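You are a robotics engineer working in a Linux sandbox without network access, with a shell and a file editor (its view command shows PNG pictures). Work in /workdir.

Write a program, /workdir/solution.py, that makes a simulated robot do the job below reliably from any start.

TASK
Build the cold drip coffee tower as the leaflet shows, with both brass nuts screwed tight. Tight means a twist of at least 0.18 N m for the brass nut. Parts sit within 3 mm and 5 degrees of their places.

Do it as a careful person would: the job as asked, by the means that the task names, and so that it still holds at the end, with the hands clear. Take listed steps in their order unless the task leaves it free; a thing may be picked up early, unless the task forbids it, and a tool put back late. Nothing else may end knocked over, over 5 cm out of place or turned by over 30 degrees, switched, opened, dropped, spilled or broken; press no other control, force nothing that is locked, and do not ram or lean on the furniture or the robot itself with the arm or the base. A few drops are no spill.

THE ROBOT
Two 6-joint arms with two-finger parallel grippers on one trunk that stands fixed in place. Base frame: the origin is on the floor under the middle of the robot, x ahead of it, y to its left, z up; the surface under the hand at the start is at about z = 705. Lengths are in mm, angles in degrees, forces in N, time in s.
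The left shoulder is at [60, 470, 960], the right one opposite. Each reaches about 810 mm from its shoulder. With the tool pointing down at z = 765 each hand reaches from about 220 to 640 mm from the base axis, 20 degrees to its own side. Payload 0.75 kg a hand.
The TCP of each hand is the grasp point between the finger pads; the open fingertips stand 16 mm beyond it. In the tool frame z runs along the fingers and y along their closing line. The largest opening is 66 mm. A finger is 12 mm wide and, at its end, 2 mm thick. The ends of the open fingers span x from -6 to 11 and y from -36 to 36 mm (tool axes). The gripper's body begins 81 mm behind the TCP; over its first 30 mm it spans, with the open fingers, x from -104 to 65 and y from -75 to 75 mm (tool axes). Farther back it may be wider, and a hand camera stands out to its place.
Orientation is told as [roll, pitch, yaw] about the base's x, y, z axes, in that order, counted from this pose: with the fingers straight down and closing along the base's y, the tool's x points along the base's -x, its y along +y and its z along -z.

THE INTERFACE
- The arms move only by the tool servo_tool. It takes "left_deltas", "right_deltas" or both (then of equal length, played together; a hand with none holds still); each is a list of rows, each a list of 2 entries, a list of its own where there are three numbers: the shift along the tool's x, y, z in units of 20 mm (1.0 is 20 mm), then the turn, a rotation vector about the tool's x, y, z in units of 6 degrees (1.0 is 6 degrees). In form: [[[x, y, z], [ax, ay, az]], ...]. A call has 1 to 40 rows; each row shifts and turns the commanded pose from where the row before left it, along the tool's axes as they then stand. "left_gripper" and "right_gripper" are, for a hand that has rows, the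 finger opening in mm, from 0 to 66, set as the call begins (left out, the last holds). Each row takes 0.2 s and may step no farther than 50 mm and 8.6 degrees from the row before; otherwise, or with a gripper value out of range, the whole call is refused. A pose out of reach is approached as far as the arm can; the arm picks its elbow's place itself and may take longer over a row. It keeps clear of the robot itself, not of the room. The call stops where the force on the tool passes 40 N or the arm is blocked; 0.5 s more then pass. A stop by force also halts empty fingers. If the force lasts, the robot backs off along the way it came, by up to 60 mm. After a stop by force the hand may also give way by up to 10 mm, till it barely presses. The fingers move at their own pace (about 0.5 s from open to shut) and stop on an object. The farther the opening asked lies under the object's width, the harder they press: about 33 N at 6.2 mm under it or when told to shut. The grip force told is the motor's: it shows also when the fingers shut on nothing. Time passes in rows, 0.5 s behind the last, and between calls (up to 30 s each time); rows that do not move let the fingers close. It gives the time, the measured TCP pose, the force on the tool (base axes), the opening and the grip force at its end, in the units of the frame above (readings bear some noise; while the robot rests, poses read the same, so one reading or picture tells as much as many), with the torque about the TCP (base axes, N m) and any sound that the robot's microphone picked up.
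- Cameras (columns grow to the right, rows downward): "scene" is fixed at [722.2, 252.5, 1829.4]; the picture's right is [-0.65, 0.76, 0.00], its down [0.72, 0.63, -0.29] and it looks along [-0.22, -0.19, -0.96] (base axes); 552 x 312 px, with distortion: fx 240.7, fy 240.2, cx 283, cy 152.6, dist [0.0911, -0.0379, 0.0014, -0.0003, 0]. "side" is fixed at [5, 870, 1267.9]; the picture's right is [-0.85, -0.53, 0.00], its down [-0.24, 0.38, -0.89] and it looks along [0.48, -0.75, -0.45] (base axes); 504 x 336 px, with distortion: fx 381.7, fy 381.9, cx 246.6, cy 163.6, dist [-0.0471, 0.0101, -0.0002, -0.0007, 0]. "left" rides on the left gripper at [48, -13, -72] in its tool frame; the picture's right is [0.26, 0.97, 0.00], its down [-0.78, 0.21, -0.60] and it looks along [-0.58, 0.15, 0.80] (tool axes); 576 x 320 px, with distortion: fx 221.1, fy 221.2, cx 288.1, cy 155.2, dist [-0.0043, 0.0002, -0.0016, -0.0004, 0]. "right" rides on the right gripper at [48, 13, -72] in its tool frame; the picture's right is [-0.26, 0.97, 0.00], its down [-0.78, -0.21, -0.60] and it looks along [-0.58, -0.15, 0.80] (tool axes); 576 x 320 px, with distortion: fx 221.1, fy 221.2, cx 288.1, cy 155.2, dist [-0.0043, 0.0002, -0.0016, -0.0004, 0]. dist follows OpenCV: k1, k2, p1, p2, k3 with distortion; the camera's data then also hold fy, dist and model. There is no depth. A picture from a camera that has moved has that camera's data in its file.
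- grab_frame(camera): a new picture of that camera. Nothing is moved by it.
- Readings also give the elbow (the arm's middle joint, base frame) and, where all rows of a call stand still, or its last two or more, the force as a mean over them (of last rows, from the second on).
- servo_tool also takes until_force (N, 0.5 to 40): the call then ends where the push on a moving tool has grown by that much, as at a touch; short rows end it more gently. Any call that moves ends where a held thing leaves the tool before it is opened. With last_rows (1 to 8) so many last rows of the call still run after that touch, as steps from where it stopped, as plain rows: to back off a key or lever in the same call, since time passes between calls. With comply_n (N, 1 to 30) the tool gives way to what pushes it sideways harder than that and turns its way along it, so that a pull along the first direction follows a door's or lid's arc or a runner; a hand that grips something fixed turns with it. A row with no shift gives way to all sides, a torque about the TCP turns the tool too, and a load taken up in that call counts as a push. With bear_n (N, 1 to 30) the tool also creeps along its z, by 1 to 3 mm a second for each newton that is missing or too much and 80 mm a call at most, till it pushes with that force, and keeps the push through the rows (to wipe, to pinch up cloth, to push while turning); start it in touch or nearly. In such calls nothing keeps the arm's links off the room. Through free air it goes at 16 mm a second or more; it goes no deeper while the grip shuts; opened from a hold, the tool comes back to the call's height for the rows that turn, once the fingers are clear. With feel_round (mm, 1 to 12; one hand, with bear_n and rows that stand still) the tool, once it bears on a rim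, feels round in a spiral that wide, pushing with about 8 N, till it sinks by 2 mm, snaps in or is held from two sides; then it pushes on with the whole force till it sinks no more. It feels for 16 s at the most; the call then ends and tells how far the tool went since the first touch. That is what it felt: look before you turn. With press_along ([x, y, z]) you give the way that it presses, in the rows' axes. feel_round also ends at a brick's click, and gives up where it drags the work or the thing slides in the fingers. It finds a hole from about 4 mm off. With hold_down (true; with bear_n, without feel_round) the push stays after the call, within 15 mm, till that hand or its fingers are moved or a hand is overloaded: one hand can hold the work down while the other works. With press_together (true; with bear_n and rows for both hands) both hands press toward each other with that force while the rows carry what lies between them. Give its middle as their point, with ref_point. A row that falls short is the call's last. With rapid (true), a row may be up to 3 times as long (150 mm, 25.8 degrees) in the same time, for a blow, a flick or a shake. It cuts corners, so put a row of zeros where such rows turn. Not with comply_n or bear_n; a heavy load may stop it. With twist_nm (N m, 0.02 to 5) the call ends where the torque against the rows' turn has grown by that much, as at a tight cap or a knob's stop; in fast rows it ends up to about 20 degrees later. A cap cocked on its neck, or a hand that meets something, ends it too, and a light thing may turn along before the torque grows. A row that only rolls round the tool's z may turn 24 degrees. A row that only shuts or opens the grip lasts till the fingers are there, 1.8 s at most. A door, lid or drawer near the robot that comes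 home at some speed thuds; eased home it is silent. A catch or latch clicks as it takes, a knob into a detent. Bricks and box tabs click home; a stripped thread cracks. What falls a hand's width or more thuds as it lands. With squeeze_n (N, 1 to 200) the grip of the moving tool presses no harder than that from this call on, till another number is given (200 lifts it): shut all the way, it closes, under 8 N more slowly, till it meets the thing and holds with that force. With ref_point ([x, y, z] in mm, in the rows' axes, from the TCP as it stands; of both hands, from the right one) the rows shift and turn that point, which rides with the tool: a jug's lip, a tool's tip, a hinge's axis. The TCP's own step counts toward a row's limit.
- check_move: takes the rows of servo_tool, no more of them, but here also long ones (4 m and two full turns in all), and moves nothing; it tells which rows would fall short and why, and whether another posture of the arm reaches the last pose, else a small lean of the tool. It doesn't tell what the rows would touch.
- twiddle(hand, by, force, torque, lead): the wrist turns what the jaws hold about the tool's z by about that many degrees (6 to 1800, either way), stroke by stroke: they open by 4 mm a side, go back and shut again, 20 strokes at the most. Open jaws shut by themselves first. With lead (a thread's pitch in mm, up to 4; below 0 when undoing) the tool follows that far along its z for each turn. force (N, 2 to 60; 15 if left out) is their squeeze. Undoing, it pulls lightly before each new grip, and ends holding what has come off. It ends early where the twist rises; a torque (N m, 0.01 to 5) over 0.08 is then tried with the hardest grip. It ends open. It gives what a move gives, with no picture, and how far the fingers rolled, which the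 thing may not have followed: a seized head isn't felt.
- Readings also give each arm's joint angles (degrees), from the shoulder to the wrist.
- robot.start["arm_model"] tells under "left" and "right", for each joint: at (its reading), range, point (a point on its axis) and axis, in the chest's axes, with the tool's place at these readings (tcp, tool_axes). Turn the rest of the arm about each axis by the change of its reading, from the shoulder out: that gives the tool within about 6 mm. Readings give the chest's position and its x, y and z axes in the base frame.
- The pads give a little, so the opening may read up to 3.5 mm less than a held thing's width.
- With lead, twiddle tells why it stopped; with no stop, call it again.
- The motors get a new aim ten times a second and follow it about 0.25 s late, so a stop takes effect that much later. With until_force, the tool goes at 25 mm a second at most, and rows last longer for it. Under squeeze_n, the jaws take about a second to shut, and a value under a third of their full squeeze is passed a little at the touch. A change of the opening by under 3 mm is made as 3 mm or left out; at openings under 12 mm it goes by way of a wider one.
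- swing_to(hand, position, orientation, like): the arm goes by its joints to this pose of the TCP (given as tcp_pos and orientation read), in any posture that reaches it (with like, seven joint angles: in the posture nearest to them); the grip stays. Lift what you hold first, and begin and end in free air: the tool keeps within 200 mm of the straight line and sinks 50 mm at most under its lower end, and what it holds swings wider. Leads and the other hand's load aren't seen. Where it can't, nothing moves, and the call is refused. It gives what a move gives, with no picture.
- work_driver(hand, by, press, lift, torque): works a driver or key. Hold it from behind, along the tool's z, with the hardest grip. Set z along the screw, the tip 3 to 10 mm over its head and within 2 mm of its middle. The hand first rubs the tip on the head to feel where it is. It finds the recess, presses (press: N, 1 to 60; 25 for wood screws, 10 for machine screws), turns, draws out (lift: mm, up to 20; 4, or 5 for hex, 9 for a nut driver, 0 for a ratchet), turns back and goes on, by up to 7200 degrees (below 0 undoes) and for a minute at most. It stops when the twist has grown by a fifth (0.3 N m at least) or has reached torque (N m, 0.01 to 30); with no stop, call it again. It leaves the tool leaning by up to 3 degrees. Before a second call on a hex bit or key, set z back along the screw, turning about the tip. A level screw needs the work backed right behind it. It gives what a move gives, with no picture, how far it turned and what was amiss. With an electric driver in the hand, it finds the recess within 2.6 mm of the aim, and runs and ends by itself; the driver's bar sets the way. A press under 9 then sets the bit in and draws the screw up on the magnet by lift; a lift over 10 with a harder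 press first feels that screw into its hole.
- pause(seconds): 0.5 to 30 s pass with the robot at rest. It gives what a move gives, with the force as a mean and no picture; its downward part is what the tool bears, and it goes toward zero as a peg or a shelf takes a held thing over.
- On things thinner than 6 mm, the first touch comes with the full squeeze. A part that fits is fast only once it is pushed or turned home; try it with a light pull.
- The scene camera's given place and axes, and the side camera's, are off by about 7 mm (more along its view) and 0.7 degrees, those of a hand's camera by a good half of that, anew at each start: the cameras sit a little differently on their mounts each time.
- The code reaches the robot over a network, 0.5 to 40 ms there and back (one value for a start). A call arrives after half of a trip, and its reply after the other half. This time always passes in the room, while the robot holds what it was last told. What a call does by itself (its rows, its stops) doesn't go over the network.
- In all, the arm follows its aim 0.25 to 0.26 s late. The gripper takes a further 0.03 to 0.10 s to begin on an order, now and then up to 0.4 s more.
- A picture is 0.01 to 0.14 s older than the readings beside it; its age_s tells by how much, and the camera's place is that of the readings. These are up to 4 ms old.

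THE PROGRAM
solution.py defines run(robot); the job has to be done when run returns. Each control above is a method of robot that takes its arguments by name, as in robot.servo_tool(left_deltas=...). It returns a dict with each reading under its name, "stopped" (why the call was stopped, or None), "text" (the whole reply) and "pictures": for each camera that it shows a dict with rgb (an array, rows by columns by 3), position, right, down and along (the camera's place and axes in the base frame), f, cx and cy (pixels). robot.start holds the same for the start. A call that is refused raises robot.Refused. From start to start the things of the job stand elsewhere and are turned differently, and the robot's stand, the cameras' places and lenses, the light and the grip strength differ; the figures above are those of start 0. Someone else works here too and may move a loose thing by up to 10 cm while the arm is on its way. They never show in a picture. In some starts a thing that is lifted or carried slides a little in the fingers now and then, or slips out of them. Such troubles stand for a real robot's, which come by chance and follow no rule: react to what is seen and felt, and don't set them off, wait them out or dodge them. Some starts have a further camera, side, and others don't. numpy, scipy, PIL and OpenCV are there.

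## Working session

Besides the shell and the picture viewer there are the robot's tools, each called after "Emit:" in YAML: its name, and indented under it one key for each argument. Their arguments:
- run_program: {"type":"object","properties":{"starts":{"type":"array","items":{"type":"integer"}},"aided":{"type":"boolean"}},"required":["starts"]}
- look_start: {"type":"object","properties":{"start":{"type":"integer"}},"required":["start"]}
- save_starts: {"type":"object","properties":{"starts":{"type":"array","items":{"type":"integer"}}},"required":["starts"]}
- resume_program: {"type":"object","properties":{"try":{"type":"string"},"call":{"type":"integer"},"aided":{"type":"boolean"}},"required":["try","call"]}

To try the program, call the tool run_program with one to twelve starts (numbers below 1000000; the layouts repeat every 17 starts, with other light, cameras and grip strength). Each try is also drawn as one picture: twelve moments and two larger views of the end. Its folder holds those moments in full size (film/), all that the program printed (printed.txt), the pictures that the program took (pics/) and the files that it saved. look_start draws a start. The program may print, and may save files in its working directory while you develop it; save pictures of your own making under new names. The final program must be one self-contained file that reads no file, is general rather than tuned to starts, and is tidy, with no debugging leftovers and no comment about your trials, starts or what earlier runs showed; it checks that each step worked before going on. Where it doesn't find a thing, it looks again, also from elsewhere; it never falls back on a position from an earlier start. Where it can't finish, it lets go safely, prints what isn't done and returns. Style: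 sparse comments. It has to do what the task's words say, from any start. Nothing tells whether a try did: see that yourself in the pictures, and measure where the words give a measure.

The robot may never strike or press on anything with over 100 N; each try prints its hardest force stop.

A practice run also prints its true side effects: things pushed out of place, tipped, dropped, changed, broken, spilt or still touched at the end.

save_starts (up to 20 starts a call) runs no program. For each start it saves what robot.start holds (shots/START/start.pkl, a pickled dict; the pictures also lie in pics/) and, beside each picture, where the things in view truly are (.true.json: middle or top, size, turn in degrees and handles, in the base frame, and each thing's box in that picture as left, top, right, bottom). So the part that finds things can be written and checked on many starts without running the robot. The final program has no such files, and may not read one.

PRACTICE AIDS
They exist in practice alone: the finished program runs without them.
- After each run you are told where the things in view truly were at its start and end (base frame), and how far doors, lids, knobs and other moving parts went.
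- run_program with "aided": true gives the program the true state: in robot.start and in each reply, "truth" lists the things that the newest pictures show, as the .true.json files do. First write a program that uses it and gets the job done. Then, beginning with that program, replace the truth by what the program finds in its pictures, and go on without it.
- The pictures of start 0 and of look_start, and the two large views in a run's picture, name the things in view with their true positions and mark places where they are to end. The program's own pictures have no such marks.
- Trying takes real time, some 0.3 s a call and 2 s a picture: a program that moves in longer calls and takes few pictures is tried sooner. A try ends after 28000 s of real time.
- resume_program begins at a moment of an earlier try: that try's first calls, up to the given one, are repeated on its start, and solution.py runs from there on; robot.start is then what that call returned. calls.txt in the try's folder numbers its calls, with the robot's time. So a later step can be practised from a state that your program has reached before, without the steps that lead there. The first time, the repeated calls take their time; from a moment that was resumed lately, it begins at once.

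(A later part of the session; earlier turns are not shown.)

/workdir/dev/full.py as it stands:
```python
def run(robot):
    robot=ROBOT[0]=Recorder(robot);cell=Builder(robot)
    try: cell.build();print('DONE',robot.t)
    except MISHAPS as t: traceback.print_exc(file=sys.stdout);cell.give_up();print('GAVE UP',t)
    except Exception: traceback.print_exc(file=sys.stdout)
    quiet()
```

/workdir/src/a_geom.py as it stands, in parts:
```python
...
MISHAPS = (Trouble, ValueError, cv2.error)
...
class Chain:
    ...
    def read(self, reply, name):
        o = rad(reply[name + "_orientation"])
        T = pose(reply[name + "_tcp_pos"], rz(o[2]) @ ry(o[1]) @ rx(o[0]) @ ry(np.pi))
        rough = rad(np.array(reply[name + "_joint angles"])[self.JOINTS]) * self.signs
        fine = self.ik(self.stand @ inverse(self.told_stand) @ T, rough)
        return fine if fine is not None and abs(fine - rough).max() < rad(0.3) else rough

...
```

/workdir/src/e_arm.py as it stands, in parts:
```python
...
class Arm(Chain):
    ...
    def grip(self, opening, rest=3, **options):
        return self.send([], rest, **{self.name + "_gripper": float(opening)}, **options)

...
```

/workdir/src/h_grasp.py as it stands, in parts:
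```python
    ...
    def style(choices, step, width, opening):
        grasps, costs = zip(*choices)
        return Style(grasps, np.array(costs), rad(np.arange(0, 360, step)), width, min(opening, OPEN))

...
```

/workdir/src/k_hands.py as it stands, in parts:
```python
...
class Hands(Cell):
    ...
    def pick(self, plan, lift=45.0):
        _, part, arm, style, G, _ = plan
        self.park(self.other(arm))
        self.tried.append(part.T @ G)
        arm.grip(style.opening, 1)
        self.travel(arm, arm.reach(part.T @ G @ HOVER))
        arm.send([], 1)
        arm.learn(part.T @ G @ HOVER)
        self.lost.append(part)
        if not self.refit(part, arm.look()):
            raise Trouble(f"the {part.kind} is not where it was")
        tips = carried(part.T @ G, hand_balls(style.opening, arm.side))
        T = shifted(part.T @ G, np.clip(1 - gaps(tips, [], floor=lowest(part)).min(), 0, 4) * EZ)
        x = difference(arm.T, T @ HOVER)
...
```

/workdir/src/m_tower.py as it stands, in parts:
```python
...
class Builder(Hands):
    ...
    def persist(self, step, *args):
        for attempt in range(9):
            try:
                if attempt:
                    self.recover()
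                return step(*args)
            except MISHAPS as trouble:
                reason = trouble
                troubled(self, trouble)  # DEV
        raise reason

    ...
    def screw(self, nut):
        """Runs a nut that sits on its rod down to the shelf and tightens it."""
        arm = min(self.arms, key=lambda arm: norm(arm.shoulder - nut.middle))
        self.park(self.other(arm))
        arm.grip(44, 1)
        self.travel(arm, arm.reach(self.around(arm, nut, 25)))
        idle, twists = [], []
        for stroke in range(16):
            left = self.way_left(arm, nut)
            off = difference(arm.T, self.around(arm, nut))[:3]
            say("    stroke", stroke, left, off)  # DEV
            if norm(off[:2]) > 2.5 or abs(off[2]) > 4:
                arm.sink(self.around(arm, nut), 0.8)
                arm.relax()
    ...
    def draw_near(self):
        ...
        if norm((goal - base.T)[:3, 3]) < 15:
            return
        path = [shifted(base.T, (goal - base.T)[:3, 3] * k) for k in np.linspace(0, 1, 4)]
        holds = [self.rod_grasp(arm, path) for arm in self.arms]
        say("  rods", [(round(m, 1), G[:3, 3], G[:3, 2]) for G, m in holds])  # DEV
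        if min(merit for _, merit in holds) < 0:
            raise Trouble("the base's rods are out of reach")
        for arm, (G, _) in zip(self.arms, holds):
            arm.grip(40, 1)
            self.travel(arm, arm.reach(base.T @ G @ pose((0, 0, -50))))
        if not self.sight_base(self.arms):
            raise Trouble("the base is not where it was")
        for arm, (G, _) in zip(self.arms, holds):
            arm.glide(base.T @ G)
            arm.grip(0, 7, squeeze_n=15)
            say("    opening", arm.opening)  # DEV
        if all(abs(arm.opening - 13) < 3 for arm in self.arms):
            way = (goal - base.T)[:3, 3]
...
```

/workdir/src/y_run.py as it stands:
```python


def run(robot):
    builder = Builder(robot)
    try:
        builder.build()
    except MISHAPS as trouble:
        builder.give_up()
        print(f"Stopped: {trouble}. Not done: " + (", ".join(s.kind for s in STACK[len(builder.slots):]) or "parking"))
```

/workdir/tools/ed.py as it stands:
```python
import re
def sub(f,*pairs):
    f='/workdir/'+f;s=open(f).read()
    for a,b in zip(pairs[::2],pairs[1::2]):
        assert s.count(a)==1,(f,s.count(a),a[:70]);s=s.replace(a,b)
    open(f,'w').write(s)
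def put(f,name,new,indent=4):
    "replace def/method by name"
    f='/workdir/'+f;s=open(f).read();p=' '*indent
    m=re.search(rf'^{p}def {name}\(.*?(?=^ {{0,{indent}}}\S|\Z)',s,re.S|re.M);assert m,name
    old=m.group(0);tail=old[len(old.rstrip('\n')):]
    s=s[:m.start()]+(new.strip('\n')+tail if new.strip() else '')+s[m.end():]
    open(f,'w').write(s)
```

Emit:
resume_program:
  try: "028_start29"
  call: 456
  aided: true

```text
start 29: the program ran to its end; ended at 1453 s after 434 calls; force stops 0; side effects: none; picture: runs/030_start29/film.png
truly, at the start (base frame, mm): amber jar middle [529.0, 337.0, 745.0], turned 40.0 degrees; jar strainer middle [425.0, 561.0, 722.0], turned 177.0 degrees; grounds cup middle [503.0, 431.0, 746.0], turned 25.0 degrees; stemmed filter middle [256.0, 405.0, 747.0], turned -142.0 degrees; drip spreader middle [251.0, 543.0, 721.0], turned 18.0 degrees; water tank middle [383.0, 371.0, 751.0], turned 62.0 degrees; needle valve middle [272.0, -100.0, 764.0], turned -90.0 degrees; tank lid middle [213.0, -74.0, 718.0], turned -150.0 degrees; tower shelf middle [540.0, -232.0, 719.0], turned 71.0 degrees; brass sleeve middle [357.0, -90.0, 756.0], turned -90.0 degrees; tower shelf middle [419.0, -230.0, 719.0], turned 89.0 degrees; brass sleeve middle [357.0, -205.0, 756.0], turned -90.0 degrees; brass nut middle [241.0, -208.0, 722.0], turned -49.0 degrees; brass nut middle [261.0, -262.0, 722.0], turned -18.0 degrees; tower parts board middle [397.0, -175.0, 719.0], turned -90.0 degrees; drip tower base middle [422.0, 140.0, 817.0], turned -90.0 degrees
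truly, at the end (base frame, mm): amber jar middle [344.0, 70.0, 757.0], turned 82.0 degrees; jar strainer middle [344.0, 69.0, 789.0], turned -146.0 degrees; grounds cup middle [344.0, 69.0, 836.0], turned 66.0 degrees; stemmed filter middle [345.0, 69.0, 857.0], turned -31.0 degrees; drip spreader middle [345.0, 69.0, 869.0], turned -125.0 degrees; water tank middle [344.0, 70.0, 937.0], turned -8.0 degrees; needle valve middle [344.0, 70.0, 946.0], turned -137.0 degrees; tank lid middle [344.0, 71.0, 975.0], turned 87.0 degrees; tower shelf middle [344.0, 70.0, 909.0], turned 88.0 degrees; brass sleeve middle [347.0, 146.0, 862.0], turned -108.0 degrees; tower shelf middle [344.0, 70.0, 815.0], turned 88.0 degrees; brass sleeve middle [342.0, -4.0, 862.0], turned -93.0 degrees; brass nut middle [342.0, -5.0, 922.0], turned -168.0 degrees; brass nut middle [347.0, 145.0, 922.0], turned -135.0 degrees; teal gym shorts middle [320.0, -533.0, 740.0], its own corners (two of the hem, then the upper outer ends) [[369.0, -544.0, 706.0], [364.0, -427.0, 706.0], [253.0, -414.0, 710.0], [230.0, -562.0, 707.0]], the middle of its top edge [299.0, -456.0, 706.0], 18% lying open; coffee mill crank middle [540.0, -587.0, 903.0], turned to 0.0 degrees (shut 0.0, open 360.0)
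truly, parts that move: coffee mill crank turns from 0 (shut) to 360 (open) degrees: 0 at the start, 0 to 0 on the way, 0 at the end; coffee mill drawer slides from 0 (shut) to 75 (open) mm: 0 at the start, 0 to 0 on the way, 0 at the end
14 0.15 0.12]
 876     off gate [-0.15  0.07 -6.72] [-0.16  0.    0.  ]
 879     measured 0.64 0.61 312 [0.13 0.15 0.12]
 879     off gate [-0.29  0.13  2.22] [-0.53 -0.03  0.  ]
 882     measured 0.64 0.69 235 [0.16 0.16 0.13]
 882     off gate [ 0.32  0.58 -5.42] [-0.25  0.01  0.  ]
 882     off seat [0.34 0.61 0.73] [-0.25  0.01  0.  ]
 886     measured 0.65 0.67 284 [0.12 0.13 0.13]
 886     placed [-0.29 -0.09  0.09] [ 0.6  -0.02 -0.  ]
== checkpoint 14 call 888 t 1446 cpu 38
DONE 1453.3
```

```bash
cd /workdir; grep -E "TROUBLE|STOP|SOUND|seek|found|again|resight|lost|astray|plan |detour|placed|tight at|checkpoint|Error|stroke" runs/030_start29/printed.txt | cut -c1-200; grep -E "twist" runs/030_start29/printed.txt | awk '$4>0.07'
```

```text
 458   nut plan 12.39 right [ 257.69 -263.93  722.71] 0.0 [ 2.61  0.7  21.09] 35.0
  STOP 467 stopped in row 6 (right hand): the held thing left the tool; the commanded pose is now the measured one |  [-0.1, -0.1, 959.9] chest axes: [[1.0, 0.0, 0.0], [0.0, 1.0, 0.0], [0.0, 0.0, 1.0]
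!! TROUBLE call 468 t 805: the right arm was stopped: stopped in row 6 (right hand): the held thing left the tool; the commanded pose is now the measured one @ install > lay > bring > travel > follow 
 471   lost from the hand nut 0.0 [ 262.76 -257.6   840.51]
 482   found [('nut', array([ 240., -265.,  723.]), 0, np.float64(1.54))]
 491   found [('nut', array([ 240., -265.,  722.]), 0, np.float64(1.64))]
 491     placed [-102.01 -402.27 -206.74] [0. 0. 0.]
 491   nut plan 11.66 right [ 240.44 -264.75  722.26] 0.0 [ 2.34 -1.35 21.09] 35.0
 526     placed [0.89 0.58 0.09] [-0.57  0.57 -0.  ]
 533     stroke 0 7.7 [ 1.4  -0.   25.35]
 542     stroke 1 7.25 [-0.19  0.51 -0.71]
 548     stroke 2 6.34 [-0.62 -0.83  0.23]
 554     stroke 3 5.52 [ 1.36 -0.46  0.94]
 560     stroke 4 4.67 [ 1.   -0.9   1.41]
 575     stroke 5 3.77 [-0.53 -1.09  1.55]
 590     stroke 6 2.74 [-0.95 -1.65  2.05]
 605     stroke 7 2.03 [-1.14 -0.13  2.06]
 617     stroke 8 1.11 [-2.73 -1.68  2.99]
 629     stroke 9 1.2 [-1.99 -1.26  0.88]
 638     tight at 1.5 [0.   0.   0.   0.27 0.33 0.35]
== checkpoint 10 call 638 t 1065 cpu 15
 638   nut plan 12.37 right [ 238.03 -209.66  722.63] 0.0 [-0.13  0.22 21.48] 20.0
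 672     placed [0.05 0.41 0.07] [ 1.71 -1.3  -0.  ]
 677     stroke 0 8.1 [ 0.31 -1.32 22.73]
 684     stroke 1 6.66 [-0.38 -0.86 -0.69]
 690     stroke 2 6.33 [0.35 0.67 1.76]
 696     stroke 3 5.58 [-0.4  -0.08  2.03]
 702     stroke 4 4.21 [0.28 0.14 2.16]
 717     stroke 5 3.13 [-0.28  0.18  0.65]
 732     stroke 6 1.97 [ 0.31 -0.33  0.91]
 753     stroke 7 1.21 [ 0.02 -0.27  2.07]
 765     tight at 0.72 [0.   0.   0.   0.34]
== checkpoint 11 call 765 t 1251 cpu 21
 765   tank plan 14.55 left [382.17 368.94 752.25] 0.0 [-2.61 -0.7  65.09] 35.0
 798     placed [ 0.53 -0.63  0.73] [-0.07 -0.26  0.  ]
== checkpoint 12 call 800 t 1305 cpu 24
 800   valve plan 13.07 left [ 268.96 -102.14  763.65] 0.0 [-1.37  0.79 99.35] 28.0
  STOP 802 stopped in row 3 (left hand): the held thing left the tool; the commanded pose is now the measured one | est position: [-0.1, -0.1, 959.9] chest axes: [[1.0, 0.0, 0.0], [0.0, 1.0, 0.0], [0.
!! TROUBLE call 803 t 1310: the left arm was stopped: stopped in row 3 (left hand): the held thing left the tool; the commanded pose is now the measured one @ install > lay > fetch > pick > travel > f
 816   resight 0.7 [ 0.7  -0.1  -0.26] -0.38 [np.float64(0.62), np.float64(0.35), np.float64(0.45), np.float64(0.61), np.float64(0.72), np.float64(0.0), np.float64(0.63), np.float64(0.6), np.float64(0
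 816   valve plan 13.11 left [ 268.96 -102.14  763.65] 0.0 [-1.58  0.   99.35] 28.0
 851     placed [ 2.41 -2.46 -0.27] [-1.51 -1.73 -0.  ]
== checkpoint 13 call 853 t 1391 cpu 34
 853   lid plan 13.2 right [209.8  -75.57 718.46] 17.46 [-2.61  0.7  25.09] 35.0
 886     placed [-0.29 -0.09  0.09] [ 0.6  -0.02 -0.  ]
== checkpoint 14 call 888 t 1446 cpu 38
 610       twist 60.0 0.13 27.9 [-0.1  0.5]
 611       twist 70.0 0.19 27.9 [-0.3  0.8]
 612       twist 80.0 0.24 27.9 [-0.4  0.9]
 613       twist 90.0 0.27 27.7 [-0.3  1.1]
 622       twist 20.0 0.33 28.1 [ 0.01 -0.9 ]
 624       twist 30.0 0.3 28.1 [-0.69 -2.01]
 625       twist 40.0 0.28 27.7 [-2.29 -3.2 ]
 632       twist 20.0 0.16 27.9 [ 0.   -0.01]
 634       twist 30.0 0.35 28.1 [-0.59 -0.92]
 758       twist 60.0 0.14 27.9 [ 0.  -0.1]
 759       twist 70.0 0.24 27.9 [-0.1 -0.2]
 761       twist 80.0 0.34 28.1 [ 0.41 -0.9 ]
```

View /workdir/runs/030_start29/film.png

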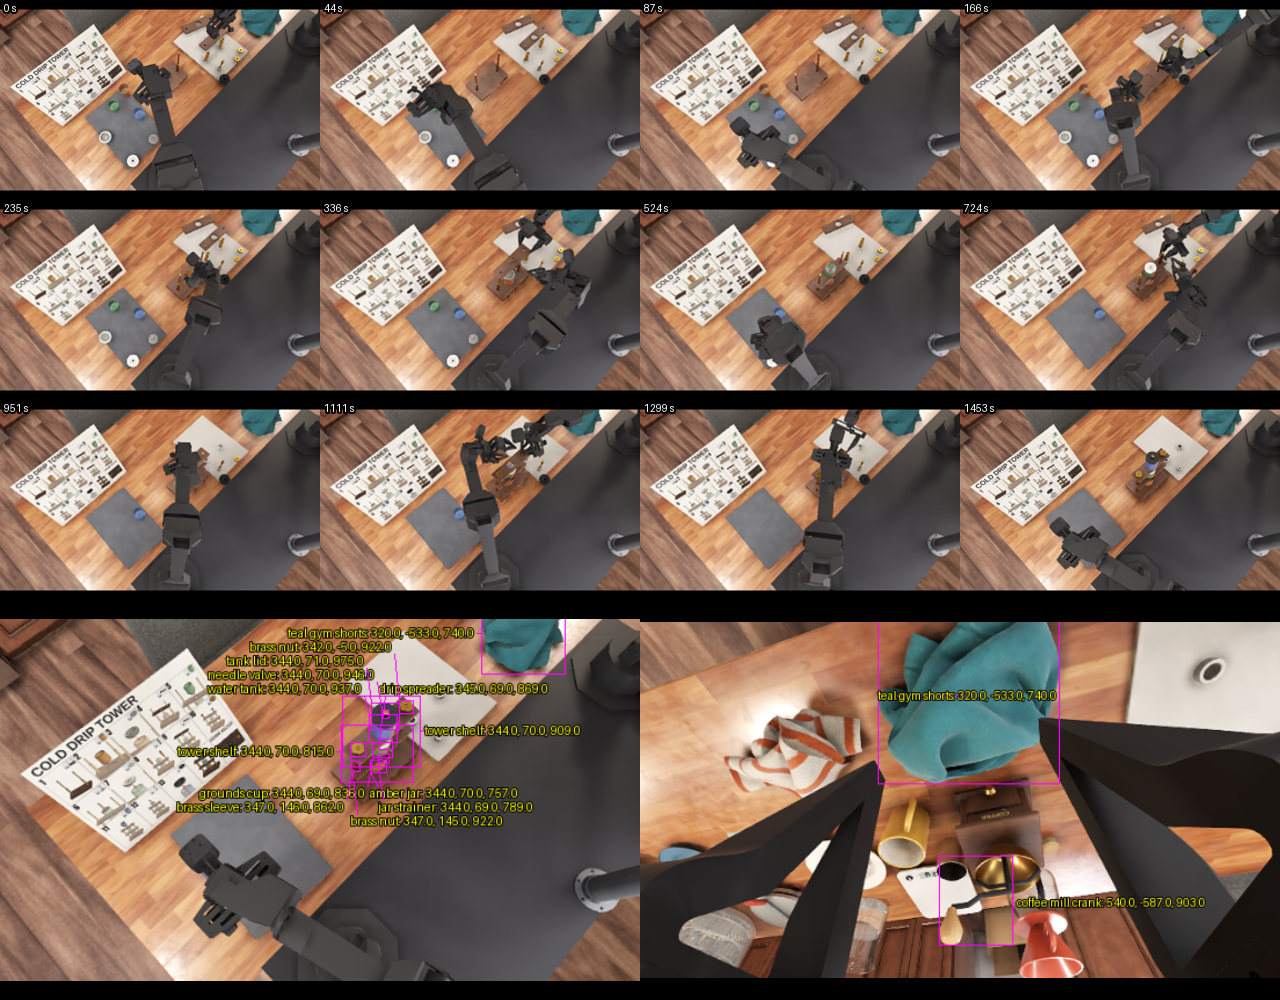

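```bash
cd /workdir && cat > /tmp/e.py <<'E'
exec(open('tools/ed.py').read())
sub('src/k_hands.py','        arm.grip(style.opening, 1)\n','        arm.grip(style.opening, 4)\n')
sub('src/m_tower.py','        arm.grip(44, 1)\n','        arm.grip(44, 4)\n','            arm.grip(40, 1)\n','            arm.grip(40, 4)\n')
sub('src/y_run.py','    except MISHAPS as trouble:','    except Exception as trouble:')
E
python /tmp/e.py; ./mk.sh dev/rec.py dev/full.py; cat > tools/sum.sh <<'E'
#!/bin/sh
# usage: sum.sh NNN
for d in /workdir/runs/$1_start*; do echo "=== $d $(grep -E '^DONE|GAVE UP' $d/printed.txt | cut -c1-150) $(grep checkpoint $d/printed.txt | tail -1)"; grep -E "TROUBLE|SOUND|found|lost|astray|detour|Error|tight at" $d/printed.txt | sed 's/np.float64//g; s/array//g; s/the commanded pose is now the measured one//' | cut -c1-${2:-210}; done
E
chmod +x tools/sum.sh
```

```text
(no output)
```

Emit:
run_program:
  starts: [19,22,24,25,26,28,31,32]
  aided: true

```text
start 19: the program ran to its end; ended at 1452 s after 862 calls; force stops 0; side effects: none; picture: runs/031_start19/film.png
truly, at the start (base frame, mm): amber jar middle [485.0, 198.0, 740.0], turned -35.0 degrees; jar strainer middle [501.0, 457.0, 722.0], turned 79.0 degrees; grounds cup middle [614.0, 337.0, 746.0], turned -45.0 degrees; stemmed filter middle [392.0, 327.0, 747.0], turned 28.0 degrees; drip spreader middle [372.0, 454.0, 721.0], turned -26.0 degrees; water tank middle [625.0, 203.0, 742.0], turned -131.0 degrees; needle valve middle [368.0, -204.0, 764.0], turned -91.0 degrees; tank lid middle [339.0, -386.0, 721.0], turned 29.0 degrees; tower shelf middle [617.0, -284.0, 719.0], turned -91.0 degrees; brass sleeve middle [453.0, -196.0, 756.0], turned -91.0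 degrees; tower shelf middle [530.0, -282.0, 719.0], turned -91.0 degrees; brass sleeve middle [451.0, -311.0, 756.0], turned -91.0 degrees; brass nut middle [461.0, -385.0, 722.0], turned -179.0 degrees; brass nut middle [639.0, -144.0, 713.0], turned 161.0 degrees; tower parts board middle [492.0, -282.0, 719.0], turned -91.0 degrees; drip tower base middle [522.0, 40.0, 817.0], turned -90.0 degrees
truly, at the end (base frame, mm): amber jar middle [373.0, -17.0, 757.0], turned -30.0 degrees; jar strainer middle [373.0, -18.0, 789.0], turned 101.0 degrees; grounds cup middle [373.0, -18.0, 836.0], turned -20.0 degrees; stemmed filter middle [373.0, -18.0, 857.0], turned 2.0 degrees; drip spreader middle [373.0, -17.0, 869.0], turned -75.0 degrees; water tank middle [373.0, -17.0, 937.0], turned -138.0 degrees; needle valve middle [373.0, -16.0, 946.0], turned -53.0 degrees; tank lid middle [372.0, -17.0, 975.0], turned 21.0 degrees; tower shelf middle [373.0, -16.0, 909.0], turned -98.0 degrees; brass sleeve middle [362.0, -91.0, 862.0], turned -100.0 degrees; tower shelf middle [373.0, -17.0, 815.0], turned -98.0 degrees; brass sleeve middle [384.0, 58.0, 862.0], turned -82.0 degrees; brass nut middle [384.0, 58.0, 922.0], turned -111.0 degrees; brass nut middle [362.0, -91.0, 922.0], turned 138.0 degrees; teal gym shorts middle [420.0, -633.0, 740.0], its own corners (two of the hem, then the upper outer ends) [[469.0, -644.0, 706.0], [464.0, -527.0, 706.0], [353.0, -514.0, 710.0], [330.0, -662.0, 707.0]], the middle of its top edge [399.0, -556.0, 706.0], 18% lying open; glassware board middle [503.0, 347.0, 709.0], turned -89.0 degrees
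truly, parts that move: coffee mill crank turns from 0 (shut) to 360 (open) degrees: 0 at the start, 0 to 0 on the way, 0 at the end
.1  0.11]
 848     off gate [ 0.34 -0.59 -7.33] [ 0.14 -0.59 -0.  ]
 851     measured 0.66 0.55 297 [0.13 0.1  0.11]
 851     off gate [ 1.87 -0.97  1.13] [-0.88 -0.76  0.  ]
 854     measured 0.69 0.64 200 [0.18 0.12 0.12]
 854     off gate [ 0.51  0.11 -5.93] [ 0.35 -0.31  0.  ]
 854     off seat [ 0.53  0.14 -0.18] [ 0.35 -0.31  0.  ]
 858     measured 0.67 0.73 273 [0.11 0.1  0.13]
 858     placed [-0.2  -0.4  -0.71] [ 0.14  0.07 -0.  ]
== checkpoint 14 call 860 t 1446 cpu 106
DONE 1451.9

start 22: the program ran to its end; ended at 1478 s after 749 calls; force stops 0; side effects: none; picture: runs/031_start22/film.png
truly, at the start (base frame, mm): amber jar middle [469.0, 237.0, 745.0], turned -69.0 degrees; jar strainer middle [438.0, 413.0, 722.0], turned 17.0 degrees; grounds cup middle [601.0, 384.0, 746.0], turned 87.0 degrees; stemmed filter middle [497.0, 323.0, 747.0], turned 164.0 degrees; drip spreader middle [289.0, 340.0, 721.0], turned 27.0 degrees; water tank middle [581.0, 123.0, 742.0], turned -6.0 degrees; needle valve middle [322.0, -250.0, 764.0], turned -90.0 degrees; tank lid middle [288.0, -335.0, 721.0], turned -141.0 degrees; tower shelf middle [595.0, -381.0, 719.0], turned 97.0 degrees; brass sleeve middle [407.0, -240.0, 756.0], turned -90.0 degrees; tower shelf middle [485.0, -325.0, 719.0], turned -90.0 degrees; brass sleeve middle [407.0, -355.0, 756.0], turned -90.0 degrees; brass nut middle [316.0, -430.0, 722.0], turned -131.0 degrees; brass nut middle [364.0, -230.0, 722.0], turned 136.0 degrees; tower parts board middle [447.0, -325.0, 719.0], turned -90.0 degrees; drip tower base middle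 [472.0, -10.0, 817.0], turned -90.0 degrees
truly, at the end (base frame, mm): amber jar middle [348.0, -21.0, 757.0], turned -68.0 degrees; jar strainer middle [348.0, -21.0, 789.0], turned -68.0 degrees; grounds cup middle [385.0, 301.0, 741.0], turned 101.0 degrees; drip spreader middle [349.0, -23.0, 830.0], turned 100.0 degrees; water tank middle [581.0, 123.0, 742.0], turned -6.0 degrees; needle valve middle [322.0, -250.0, 764.0], turned -90.0 degrees; tank lid middle [288.0, -335.0, 721.0], turned -141.0 degrees; tower shelf middle [348.0, -20.0, 815.0], turned 90.0 degrees; brass sleeve middle [407.0, -240.0, 756.0], turned -90.0 degrees; tower shelf middle [485.0, -325.0, 719.0], turned -90.0 degrees; brass sleeve middle [407.0, -355.0, 756.0], turned -90.0 degrees; brass nut middle [316.0, -430.0, 722.0], turned -131.0 degrees; brass nut middle [364.0, -230.0, 722.0], turned 136.0 degrees; teal gym shorts middle [370.0, -683.0, 740.0], its own corners (two of the hem, then the upper outer ends) [[419.0, -694.0, 706.0], [414.0, -577.0, 706.0], [303.0, -564.0, 710.0], [280.0, -712.0, 707.0]], the middle of its top edge [349.0, -606.0, 706.0], 18% lying open; tower parts board middle [447.0, -325.0, 719.0], turned -90.0 degrees; coffee mill crank middle [590.0, -737.0, 903.0], turned to 0.0 degrees (shut 0.0, open 360.0)
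truly, parts that move: coffee mill crank turns from 0 (shut) to 360 (open) degrees: 0 at the start, 0 to 0 on the way, 0 at the end
959, in install
    self.lay(slot)
    ~~~~~~~~^^^^^^
  File "solution.py", line 1941, in lay
    arm = next((arm for arm in self.arms if arm.held is not None), None) or self.fetch(slot)
                                                                            ~~~~~~~~~~^^^^^^
  File "solution.py", line 1932, in fetch
    raise Trouble(f"no grasp takes the {slot.kind} to the tower")
<run_path>.Trouble: no grasp takes the spreader to the tower
GAVE UP no grasp takes the spreader to the tower

start 24: the program ran to its end; ended at 1599 s after 920 calls; force stops 0; side effects: none; picture: runs/031_start24/film.png
truly, at the start (base frame, mm): amber jar middle [535.0, 241.0, 745.0], turned 21.0 degrees; jar strainer middle [363.0, 335.0, 722.0], turned 67.0 degrees; grounds cup middle [260.0, 394.0, 737.0], turned 146.0 degrees; stemmed filter middle [491.0, 445.0, 743.0], turned -64.0 degrees; drip spreader middle [266.0, 258.0, 719.0], turned -72.0 degrees; water tank middle [596.0, 51.0, 742.0], turned 94.0 degrees; needle valve middle [322.0, -250.0, 764.0], turned -90.0 degrees; tank lid middle [400.0, -421.0, 721.0], turned 90.0 degrees; tower shelf middle [572.0, -325.0, 719.0], turned -90.0 degrees; brass sleeve middle [407.0, -240.0, 756.0], turned -90.0 degrees; tower shelf middle [485.0, -325.0, 719.0], turned -90.0 degrees; brass sleeve middle [407.0, -355.0, 756.0], turned -90.0 degrees; brass nut middle [422.0, -285.0, 722.0], turned 14.0 degrees; brass nut middle [265.0, -375.0, 715.0], turned 141.0 degrees; drip tower base middle [472.0, -10.0, 817.0], turned -90.0 degrees; glassware board middle [447.0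, 305.0, 709.0], turned -90.0 degrees
truly, at the end (base frame, mm): amber jar middle [339.0, -11.0, 757.0], turned 21.0 degrees; jar strainer middle [339.0, -11.0, 789.0], turned 17.0 degrees; grounds cup middle [340.0, -10.0, 836.0], turned -99.0 degrees; stemmed filter middle [340.0, -9.0, 857.0], turned -12.0 degrees; drip spreader middle [340.0, -9.0, 869.0], turned 78.0 degrees; water tank middle [340.0, -10.0, 937.0], turned 78.0 degrees; needle valve middle [340.0, -10.0, 946.0], turned -46.0 degrees; tank lid middle [339.0, -10.0, 975.0], turned -177.0 degrees; tower shelf middle [339.0, -9.0, 909.0], turned -90.0 degrees; brass sleeve middle [340.0, 65.0, 862.0], turned -91.0 degrees; tower shelf middle [339.0, -9.0, 815.0], turned -91.0 degrees; brass sleeve middle [339.0, -84.0, 862.0], turned -74.0 degrees; brass nut middle [340.0, 65.0, 922.0], turned -17.0 degrees; brass nut middle [338.0, -85.0, 922.0], turned 2.0 degrees; teal gym shorts middle [370.0, -683.0, 740.0], its own corners (two of the hem, then the upper outer ends) [[419.0, -694.0, 706.0], [414.0, -577.0, 706.0], [303.0, -564.0, 710.0], [280.0, -712.0, 707.0]], the middle of its top edge [349.0, -606.0, 706.0], 18% lying open; tower parts board middle [447.0, -325.0, 719.0], turned -90.0 degrees
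truly, parts that move: coffee mill crank turns from 0 (shut) to 360 (open) degrees: 0 at the start, 0 to 0 on the way, 0 at the end
.15 0.15]
 906     off gate [-1.17 -1.07 -7.89] [-0.13 -0.62  0.  ]
 909     measured 0.62 0.62 308 [0.15 0.15 0.16]
 909     off gate [-1.06 -0.73  3.08] [ 0.08  0.04 -0.  ]
 912     measured 0.63 0.62 254 [0.18 0.17 0.17]
 912     off gate [-0.91 -0.32 -4.84] [ 2.16 -0.41 -0.02]
 912     off seat [-0.85 -0.3   1.01] [ 2.16 -0.41 -0.02]
 916     measured 0.61 0.67 302 [0.14 0.14 0.18]
 916     placed [-0.03 -0.2   0.07] [-0.9   0.41  0.01]
== checkpoint 14 call 918 t 1592 cpu 154
DONE 1598.6

start 25: the program ran to its end; ended at 3252 s after 1785 calls; force stops 1, the hardest at 40 N; side effects: ct valve on the floor; picture: runs/031_start25/film.png
truly, at the start (base frame, mm): amber jar middle [580.0, 207.0, 740.0], turned 123.0 degrees; jar strainer middle [475.0, 451.0, 722.0], turned -172.0 degrees; grounds cup middle [306.0, 547.0, 732.0], turned -2.0 degrees; stemmed filter middle [301.0, 335.0, 747.0], turned -109.0 degrees; drip spreader middle [382.0, 389.0, 721.0], turned -78.0 degrees; water tank middle [471.0, 257.0, 751.0], turned -93.0 degrees; needle valve middle [304.0, -206.0, 764.0], turned -84.0 degrees; tank lid middle [302.0, -139.0, 717.0], turned -31.0 degrees; tower shelf middle [560.0, -257.0, 719.0], turned -84.0 degrees; brass sleeve middle [388.0, -188.0, 756.0], turned -84.0 degrees; tower shelf middle [474.0, -265.0, 719.0], turned -84.0 degrees; brass sleeve middle [399.0, -303.0, 756.0], turned -84.0 degrees; brass nut middle [353.0, -370.0, 722.0], turned -41.0 degrees; brass nut middle [404.0, -359.0, 722.0], turned -84.0 degrees; tower parts board middle [436.0, -269.0, 719.0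], turned -84.0 degrees; drip tower base middle [472.0, 40.0, 817.0], turned -90.0 degrees
truly, at the end (base frame, mm): amber jar middle [279.0, -30.0, 757.0], turned 77.0 degrees; jar strainer middle [280.0, -30.0, 789.0], turned 112.0 degrees; grounds cup middle [280.0, -31.0, 836.0], turned -142.0 degrees; stemmed filter middle [281.0, -32.0, 857.0], turned -74.0 degrees; drip spreader middle [281.0, -31.0, 869.0], turned -140.0 degrees; water tank middle [141.0, 119.0, 74.0], turned 46.0 degrees; needle valve middle [196.0, 313.0, 7.0], turned 28.0 degrees; tank lid middle [280.0, -29.0, 921.0], turned -145.0 degrees; tower shelf middle [280.0, -30.0, 909.0], turned -136.0 degrees; brass sleeve middle [226.0, -82.0, 862.0], turned -130.0 degrees; tower shelf middle [280.0, -31.0, 815.0], turned -136.0 degrees; brass sleeve middle [334.0, 22.0, 862.0], turned -128.0 degrees; brass nut middle [226.0, -83.0, 922.0], turned 17.0 degrees; brass nut middle [334.0, 22.0, 922.0], turned 155.0 degrees; teal gym shorts middle [370.0, -633.0, 740.0], its own corners (two of the hem, then the upper outer ends) [[419.0, -644.0, 706.0], [414.0, -527.0, 706.0], [303.0, -514.0, 710.0], [280.0, -662.0, 707.0]], the middle of its top edge [349.0, -556.0, 706.0], 18% lying open; glassware board middle [437.0, 358.0, 709.0], turned -90.0 degrees
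truly, parts that move: coffee mill crank turns from 0 (shut) to 360 (open) degrees: 0 at the start, 0 to 0 on the way, 0 at the end
"solution.py", line 2069, in go_on
    self.persist(self.install, slot)
    ~~~~~~~~~~~~^^^^^^^^^^^^^^^^^^^^
  File "solution.py", line 2055, in persist
    raise reason
  File "solution.py", line 2051, in persist
    return step(*args)
  File "solution.py", line 1959, in install
    self.lay(slot)
    ~~~~~~~~^^^^^^
  File "solution.py", line 1955, in lay
    raise Trouble(f"the {part.kind} does not sit right")
<run_path>.Trouble: the lid does not sit right
GAVE UP the lid does not sit right

start 26: the program ran to its end; ended at 1375 s after 805 calls; force stops 0; side effects: none; picture: runs/031_start26/film.png
truly, at the start (base frame, mm): amber jar middle [669.0, 200.0, 745.0], turned -139.0 degrees; jar strainer middle [377.0, 217.0, 722.0], turned -178.0 degrees; grounds cup middle [537.0, 388.0, 746.0], turned -84.0 degrees; stemmed filter middle [358.0, 347.0, 743.0], turned -179.0 degrees; drip spreader middle [396.0, 414.0, 721.0], turned 178.0 degrees; water tank middle [508.0, 140.0, 740.0], turned 144.0 degrees; needle valve middle [423.0, -264.0, 764.0], turned -89.0 degrees; tank lid middle [376.0, -368.0, 720.0], turned 154.0 degrees; tower shelf middle [724.0, -379.0, 719.0], turned 104.0 degrees; brass sleeve middle [508.0, -252.0, 756.0], turned -89.0 degrees; tower shelf middle [588.0, -335.0, 719.0], turned -89.0 degrees; brass sleeve middle [510.0, -367.0, 756.0], turned -89.0 degrees; brass nut middle [432.0, -434.0, 722.0], turned -172.0 degrees; brass nut middle [527.0, -457.0, 722.0], turned 100.0 degrees; tower parts board middle [550.0, -336.0, 719.0], turned -89.0 degrees; drip tower base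 middle [572.0, -10.0, 817.0], turned -90.0 degrees
truly, at the end (base frame, mm): amber jar middle [418.0, -13.0, 757.0], turned -124.0 degrees; jar strainer middle [418.0, -13.0, 789.0], turned -118.0 degrees; grounds cup middle [418.0, -13.0, 836.0], turned -49.0 degrees; stemmed filter middle [418.0, -13.0, 857.0], turned -71.0 degrees; drip spreader middle [419.0, -13.0, 869.0], turned -152.0 degrees; water tank middle [417.0, -13.0, 937.0], turned -169.0 degrees; needle valve middle [417.0, -13.0, 946.0], turned -88.0 degrees; tank lid middle [417.0, -13.0, 975.0], turned 52.0 degrees; tower shelf middle [417.0, -12.0, 909.0], turned -104.0 degrees; brass sleeve middle [399.0, -84.0, 862.0], turned -150.0 degrees; tower shelf middle [417.0, -13.0, 815.0], turned -104.0 degrees; brass sleeve middle [435.0, 61.0, 862.0], turned -29.0 degrees; brass nut middle [399.0, -85.0, 922.0], turned 154.0 degrees; brass nut middle [436.0, 60.0, 922.0], turned 101.0 degrees; teal gym shorts middle [470.0, -683.0, 740.0], its own corners (two of the hem, then the upper outer ends) [[519.0, -694.0, 706.0], [514.0, -577.0, 706.0], [403.0, -564.0, 710.0], [380.0, -712.0, 707.0]], the middle of its top edge [449.0, -606.0, 706.0], 18% lying open
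truly, parts that move: coffee mill crank turns from 0 (shut) to 360 (open) degrees: 0 at the start, 0 to 0 on the way, 0 at the end; coffee mill drawer slides from 0 (shut) to 75 (open) mm: 0 at the start, 0 to 0 on the way, 0 at the end
[0.12 0.16 0.13]
 791     off gate [ 0.02  0.75 -5.84] [0.3  0.13 0.  ]
 794     measured 0.67 0.61 310 [0.13 0.16 0.13]
 794     off gate [ 0.58 -0.53  3.97] [-0.27 -0.64 -0.  ]
 797     measured 0.7 0.65 192 [0.2  0.19 0.15]
 797     off gate [ 0.99  0.15 -6.06] [-0.12 -0.91 -0.  ]
 797     off seat [ 0.99  0.14 -0.35] [-0.12 -0.91 -0.  ]
 801     measured 0.69 0.69 285 [0.11 0.14 0.14]
 801     placed [-0.16 -0.2  -0.7 ] [0.16 0.22 0.  ]
== checkpoint 14 call 803 t 1368 cpu 107
DONE 1375.0

start 28: the program ran to its end; ended at 1585 s after 792 calls; force stops 0; side effects: ct cup on the floor; picture: runs/031_start28/film.png
truly, at the start (base frame, mm): amber jar middle [484.0, 255.0, 740.0], turned 140.0 degrees; jar strainer middle [427.0, 427.0, 722.0], turned 107.0 degrees; grounds cup middle [595.0, 463.0, 746.0], turned 22.0 degrees; stemmed filter middle [295.0, 289.0, 747.0], turned -58.0 degrees; drip spreader middle [459.0, 514.0, 721.0], turned -165.0 degrees; water tank middle [589.0, 103.0, 742.0], turned -72.0 degrees; needle valve middle [322.0, -150.0, 764.0], turned -90.0 degrees; tank lid middle [327.0, -230.0, 721.0], turned -90.0 degrees; tower shelf middle [572.0, -225.0, 719.0], turned -90.0 degrees; brass sleeve middle [407.0, -140.0, 756.0], turned -90.0 degrees; tower shelf middle [495.0, -276.0, 719.0], turned 89.0 degrees; brass sleeve middle [407.0, -255.0, 756.0], turned -90.0 degrees; brass nut middle [332.0, -295.0, 722.0], turned 38.0 degrees; brass nut middle [416.0, -188.0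, 722.0], turned -158.0 degrees; tower parts board middle [447.0, -225.0, 719.0], turned -90.0 degrees; drip tower base middle [472.0, 90.0, 817.0], turned -90.0 degrees
truly, at the end (base frame, mm): amber jar middle [340.0, 10.0, 757.0], turned 116.0 degrees; jar strainer middle [341.0, 10.0, 789.0], turned 75.0 degrees; grounds cup middle [-338.0, 364.0, 27.0], turned -104.0 degrees; stemmed filter middle [337.0, 9.0, 853.0], turned -103.0 degrees; drip spreader middle [337.0, 9.0, 830.0], turned 144.0 degrees; water tank middle [589.0, 103.0, 742.0], turned -72.0 degrees; needle valve middle [322.0, -150.0, 764.0], turned -90.0 degrees; tank lid middle [327.0, -230.0, 721.0], turned -90.0 degrees; tower shelf middle [572.0, -225.0, 719.0], turned -90.0 degrees; brass sleeve middle [407.0, -140.0, 756.0], turned -90.0 degrees; tower shelf middle [340.0, 11.0, 815.0], turned 89.0 degrees; brass sleeve middle [407.0, -255.0, 756.0], turned -90.0 degrees; brass nut middle [332.0, -295.0, 722.0], turned 38.0 degrees; brass nut middle [416.0, -188.0, 722.0], turned -158.0 degrees; teal gym shorts middle [370.0, -583.0, 740.0], its own corners (two of the hem, then the upper outer ends) [[419.0, -594.0, 706.0], [414.0, -477.0, 706.0], [303.0, -464.0, 710.0], [280.0, -612.0, 707.0]], the middle of its top edge [349.0, -506.0, 706.0], 18% lying open; coffee mill crank middle [590.0, -637.0, 903.0], turned to 0.0 degrees (shut 0.0, open 360.0)
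truly, parts that move: coffee mill crank turns from 0 (shut) to 360 (open) degrees: 0 at the start, 0 to 0 on the way, 0 at the end; coffee mill drawer slides from 0 (shut) to 75 (open) mm: 0 at the start, 0 to 0 on the way, 0 at the end
959, in install
    self.lay(slot)
    ~~~~~~~~^^^^^^
  File "solution.py", line 1941, in lay
    arm = next((arm for arm in self.arms if arm.held is not None), None) or self.fetch(slot)
                                                                            ~~~~~~~~~~^^^^^^
  File "solution.py", line 1932, in fetch
    raise Trouble(f"no grasp takes the {slot.kind} to the tower")
<run_path>.Trouble: no grasp takes the spreader to the tower
GAVE UP no grasp takes the spreader to the tower

start 31: the program ran to its end; ended at 1823 s after 1113 calls; force stops 0; side effects: none; picture: runs/031_start31/film.png
truly, at the start (base frame, mm): amber jar middle [535.0, -19.0, 736.0], turned -96.0 degrees; jar strainer middle [362.0, 218.0, 722.0], turned 81.0 degrees; grounds cup middle [475.0, 175.0, 746.0], turned 96.0 degrees; stemmed filter middle [317.0, 293.0, 747.0], turned 177.0 degrees; drip spreader middle [213.0, 181.0, 721.0], turned 78.0 degrees; water tank middle [408.0, 47.0, 742.0], turned -43.0 degrees; needle valve middle [260.0, -341.0, 764.0], turned -84.0 degrees; tank lid middle [277.0, -473.0, 721.0], turned -120.0 degrees; tower shelf middle [503.0, -356.0, 719.0], turned -88.0 degrees; brass sleeve middle [343.0, -323.0, 756.0], turned -84.0 degrees; tower shelf middle [429.0, -400.0, 719.0], turned -84.0 degrees; brass sleeve middle [354.0, -437.0, 756.0], turned -84.0 degrees; brass nut middle [294.0, -295.0, 722.0], turned 4.0 degrees; brass nut middle [239.0, -298.0, 722.0], turned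 -60.0 degrees; tower parts board middle [391.0, -403.0, 719.0], turned -84.0 degrees; drip tower base middle [422.0, -110.0, 817.0], turned -90.0 degrees
truly, at the end (base frame, mm): amber jar middle [327.0, -67.0, 757.0], turned -116.0 degrees; jar strainer middle [327.0, -68.0, 789.0], turned 41.0 degrees; grounds cup middle [327.0, -68.0, 836.0], turned 180.0 degrees; stemmed filter middle [327.0, -69.0, 857.0], turned -104.0 degrees; drip spreader middle [326.0, -69.0, 869.0], turned -99.0 degrees; water tank middle [326.0, -68.0, 937.0], turned -23.0 degrees; needle valve middle [326.0, -68.0, 946.0], turned -139.0 degrees; tank lid middle [326.0, -68.0, 975.0], turned 51.0 degrees; tower shelf middle [326.0, -68.0, 815.0], turned -71.0 degrees; brass sleeve middle [352.0, -138.0, 862.0], turned -64.0 degrees; tower shelf middle [327.0, -68.0, 909.0], turned -71.0 degrees; brass sleeve middle [302.0, 3.0, 862.0], turned -77.0 degrees; brass nut middle [301.0, 3.0, 922.0], turned 45.0 degrees; brass nut middle [352.0, -138.0, 922.0], turned 86.0 degrees; tower parts board middle [391.0, -404.0, 719.0], turned -84.0 degrees; teal gym shorts middle [320.0, -783.0, 740.0], its own corners (two of the hem, then the upper outer ends) [[369.0, -794.0, 706.0], [364.0, -677.0, 706.0], [253.0, -664.0, 710.0], [230.0, -812.0, 707.0]], the middle of its top edge [299.0, -706.0, 706.0], 18% lying open
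truly, parts that move: coffee mill crank turns from 0 (shut) to 360 (open) degrees: 0 at the start, 0 to 0 on the way, 0 at the end
.13 0.13 0.12]
1099     off gate [ 1.22  0.57 -7.1 ] [-0.08 -0.21  0.  ]
1102     measured 0.63 0.6 307 [0.14 0.14 0.14]
1102     off gate [ 1.34 -0.65  1.84] [-0.28 -0.22  0.  ]
1105     measured 0.64 0.7 261 [0.14 0.15 0.14]
1105     off gate [ 1.12 -0.26 -4.71] [-0.02 -0.13  0.  ]
1105     off seat [ 1.18 -0.23  1.04] [-0.02 -0.13  0.  ]
1109     measured 0.62 0.7 283 [0.15 0.15 0.17]
1109     placed [ 0.57  0.38 -0.15] [0.99 0.14 0.  ]
== checkpoint 14 call 1111 t 1817 cpu 170
DONE 1822.7

start 32: the program ran to its end; ended at 1108 s after 570 calls; force stops 0; side effects: none; picture: runs/031_start32/film.png
truly, at the start (base frame, mm): amber jar middle [598.0, 289.0, 745.0], turned 91.0 degrees; jar strainer middle [583.0, 470.0, 722.0], turned 14.0 degrees; grounds cup middle [560.0, 382.0, 746.0], turned 167.0 degrees; stemmed filter middle [268.0, 212.0, 742.0], turned -37.0 degrees; drip spreader middle [286.0, 471.0, 721.0], turned 55.0 degrees; water tank middle [590.0, 108.0, 742.0], turned -94.0 degrees; needle valve middle [322.0, -200.0, 764.0], turned -90.0 degrees; tank lid middle [281.0, -255.0, 721.0], turned -80.0 degrees; tower shelf middle [572.0, -275.0, 719.0], turned -90.0 degrees; brass sleeve middle [407.0, -190.0, 756.0], turned -90.0 degrees; tower shelf middle [478.0, -304.0, 719.0], turned 83.0 degrees; brass sleeve middle [407.0, -305.0, 756.0], turned -90.0 degrees; brass nut middle [478.0, -173.0, 722.0], turned -39.0 degrees; brass nut middle [350.0, -322.0, 722.0], turned 119.0 degrees; drip tower base middle [472.0, 40.0, 817.0], turned -90.0 degrees; glassware board middle [447.0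, 355.0, 709.0], turned -90.0 degrees
truly, at the end (base frame, mm): amber jar middle [351.0, -19.0, 757.0], turned 74.0 degrees; jar strainer middle [351.0, -19.0, 789.0], turned 49.0 degrees; grounds cup middle [281.0, 293.0, 741.0], turned 3.0 degrees; stemmed filter middle [352.0, -15.0, 853.0], turned 136.0 degrees; drip spreader middle [352.0, -13.0, 830.0], turned -33.0 degrees; water tank middle [590.0, 108.0, 742.0], turned -94.0 degrees; needle valve middle [323.0, -200.0, 764.0], turned -90.0 degrees; tank lid middle [282.0, -255.0, 721.0], turned -80.0 degrees; tower shelf middle [573.0, -275.0, 719.0], turned -90.0 degrees; brass sleeve middle [408.0, -190.0, 756.0], turned -90.0 degrees; tower shelf middle [351.0, -18.0, 815.0], turned 89.0 degrees; brass sleeve middle [408.0, -305.0, 756.0], turned -90.0 degrees; brass nut middle [478.0, -173.0, 722.0], turned -39.0 degrees; brass nut middle [351.0, -322.0, 722.0], turned 119.0 degrees; teal gym shorts middle [370.0, -633.0, 740.0], its own corners (two of the hem, then the upper outer ends) [[419.0, -644.0, 706.0], [414.0, -527.0, 706.0], [303.0, -514.0, 710.0], [280.0, -662.0, 707.0]], the middle of its top edge [349.0, -556.0, 706.0], 18% lying open; coffee mill crank middle [590.0, -687.0, 903.0], turned to 0.0 degrees (shut 0.0, open 360.0)
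truly, parts that move: coffee mill crank turns from 0 (shut) to 360 (open) degrees: 0 at the start, 0 to 0 on the way, 0 at the end; coffee mill drawer slides from 0 (shut) to 75 (open) mm: 0 at the start, 0 to 0 on the way, 0 at the end
959, in install
    self.lay(slot)
    ~~~~~~~~^^^^^^
  File "solution.py", line 1941, in lay
    arm = next((arm for arm in self.arms if arm.held is not None), None) or self.fetch(slot)
                                                                            ~~~~~~~~~~^^^^^^
  File "solution.py", line 1932, in fetch
    raise Trouble(f"no grasp takes the {slot.kind} to the tower")
<run_path>.Trouble: no grasp takes the spreader to the tower
GAVE UP no grasp takes the spreader to the tower
```

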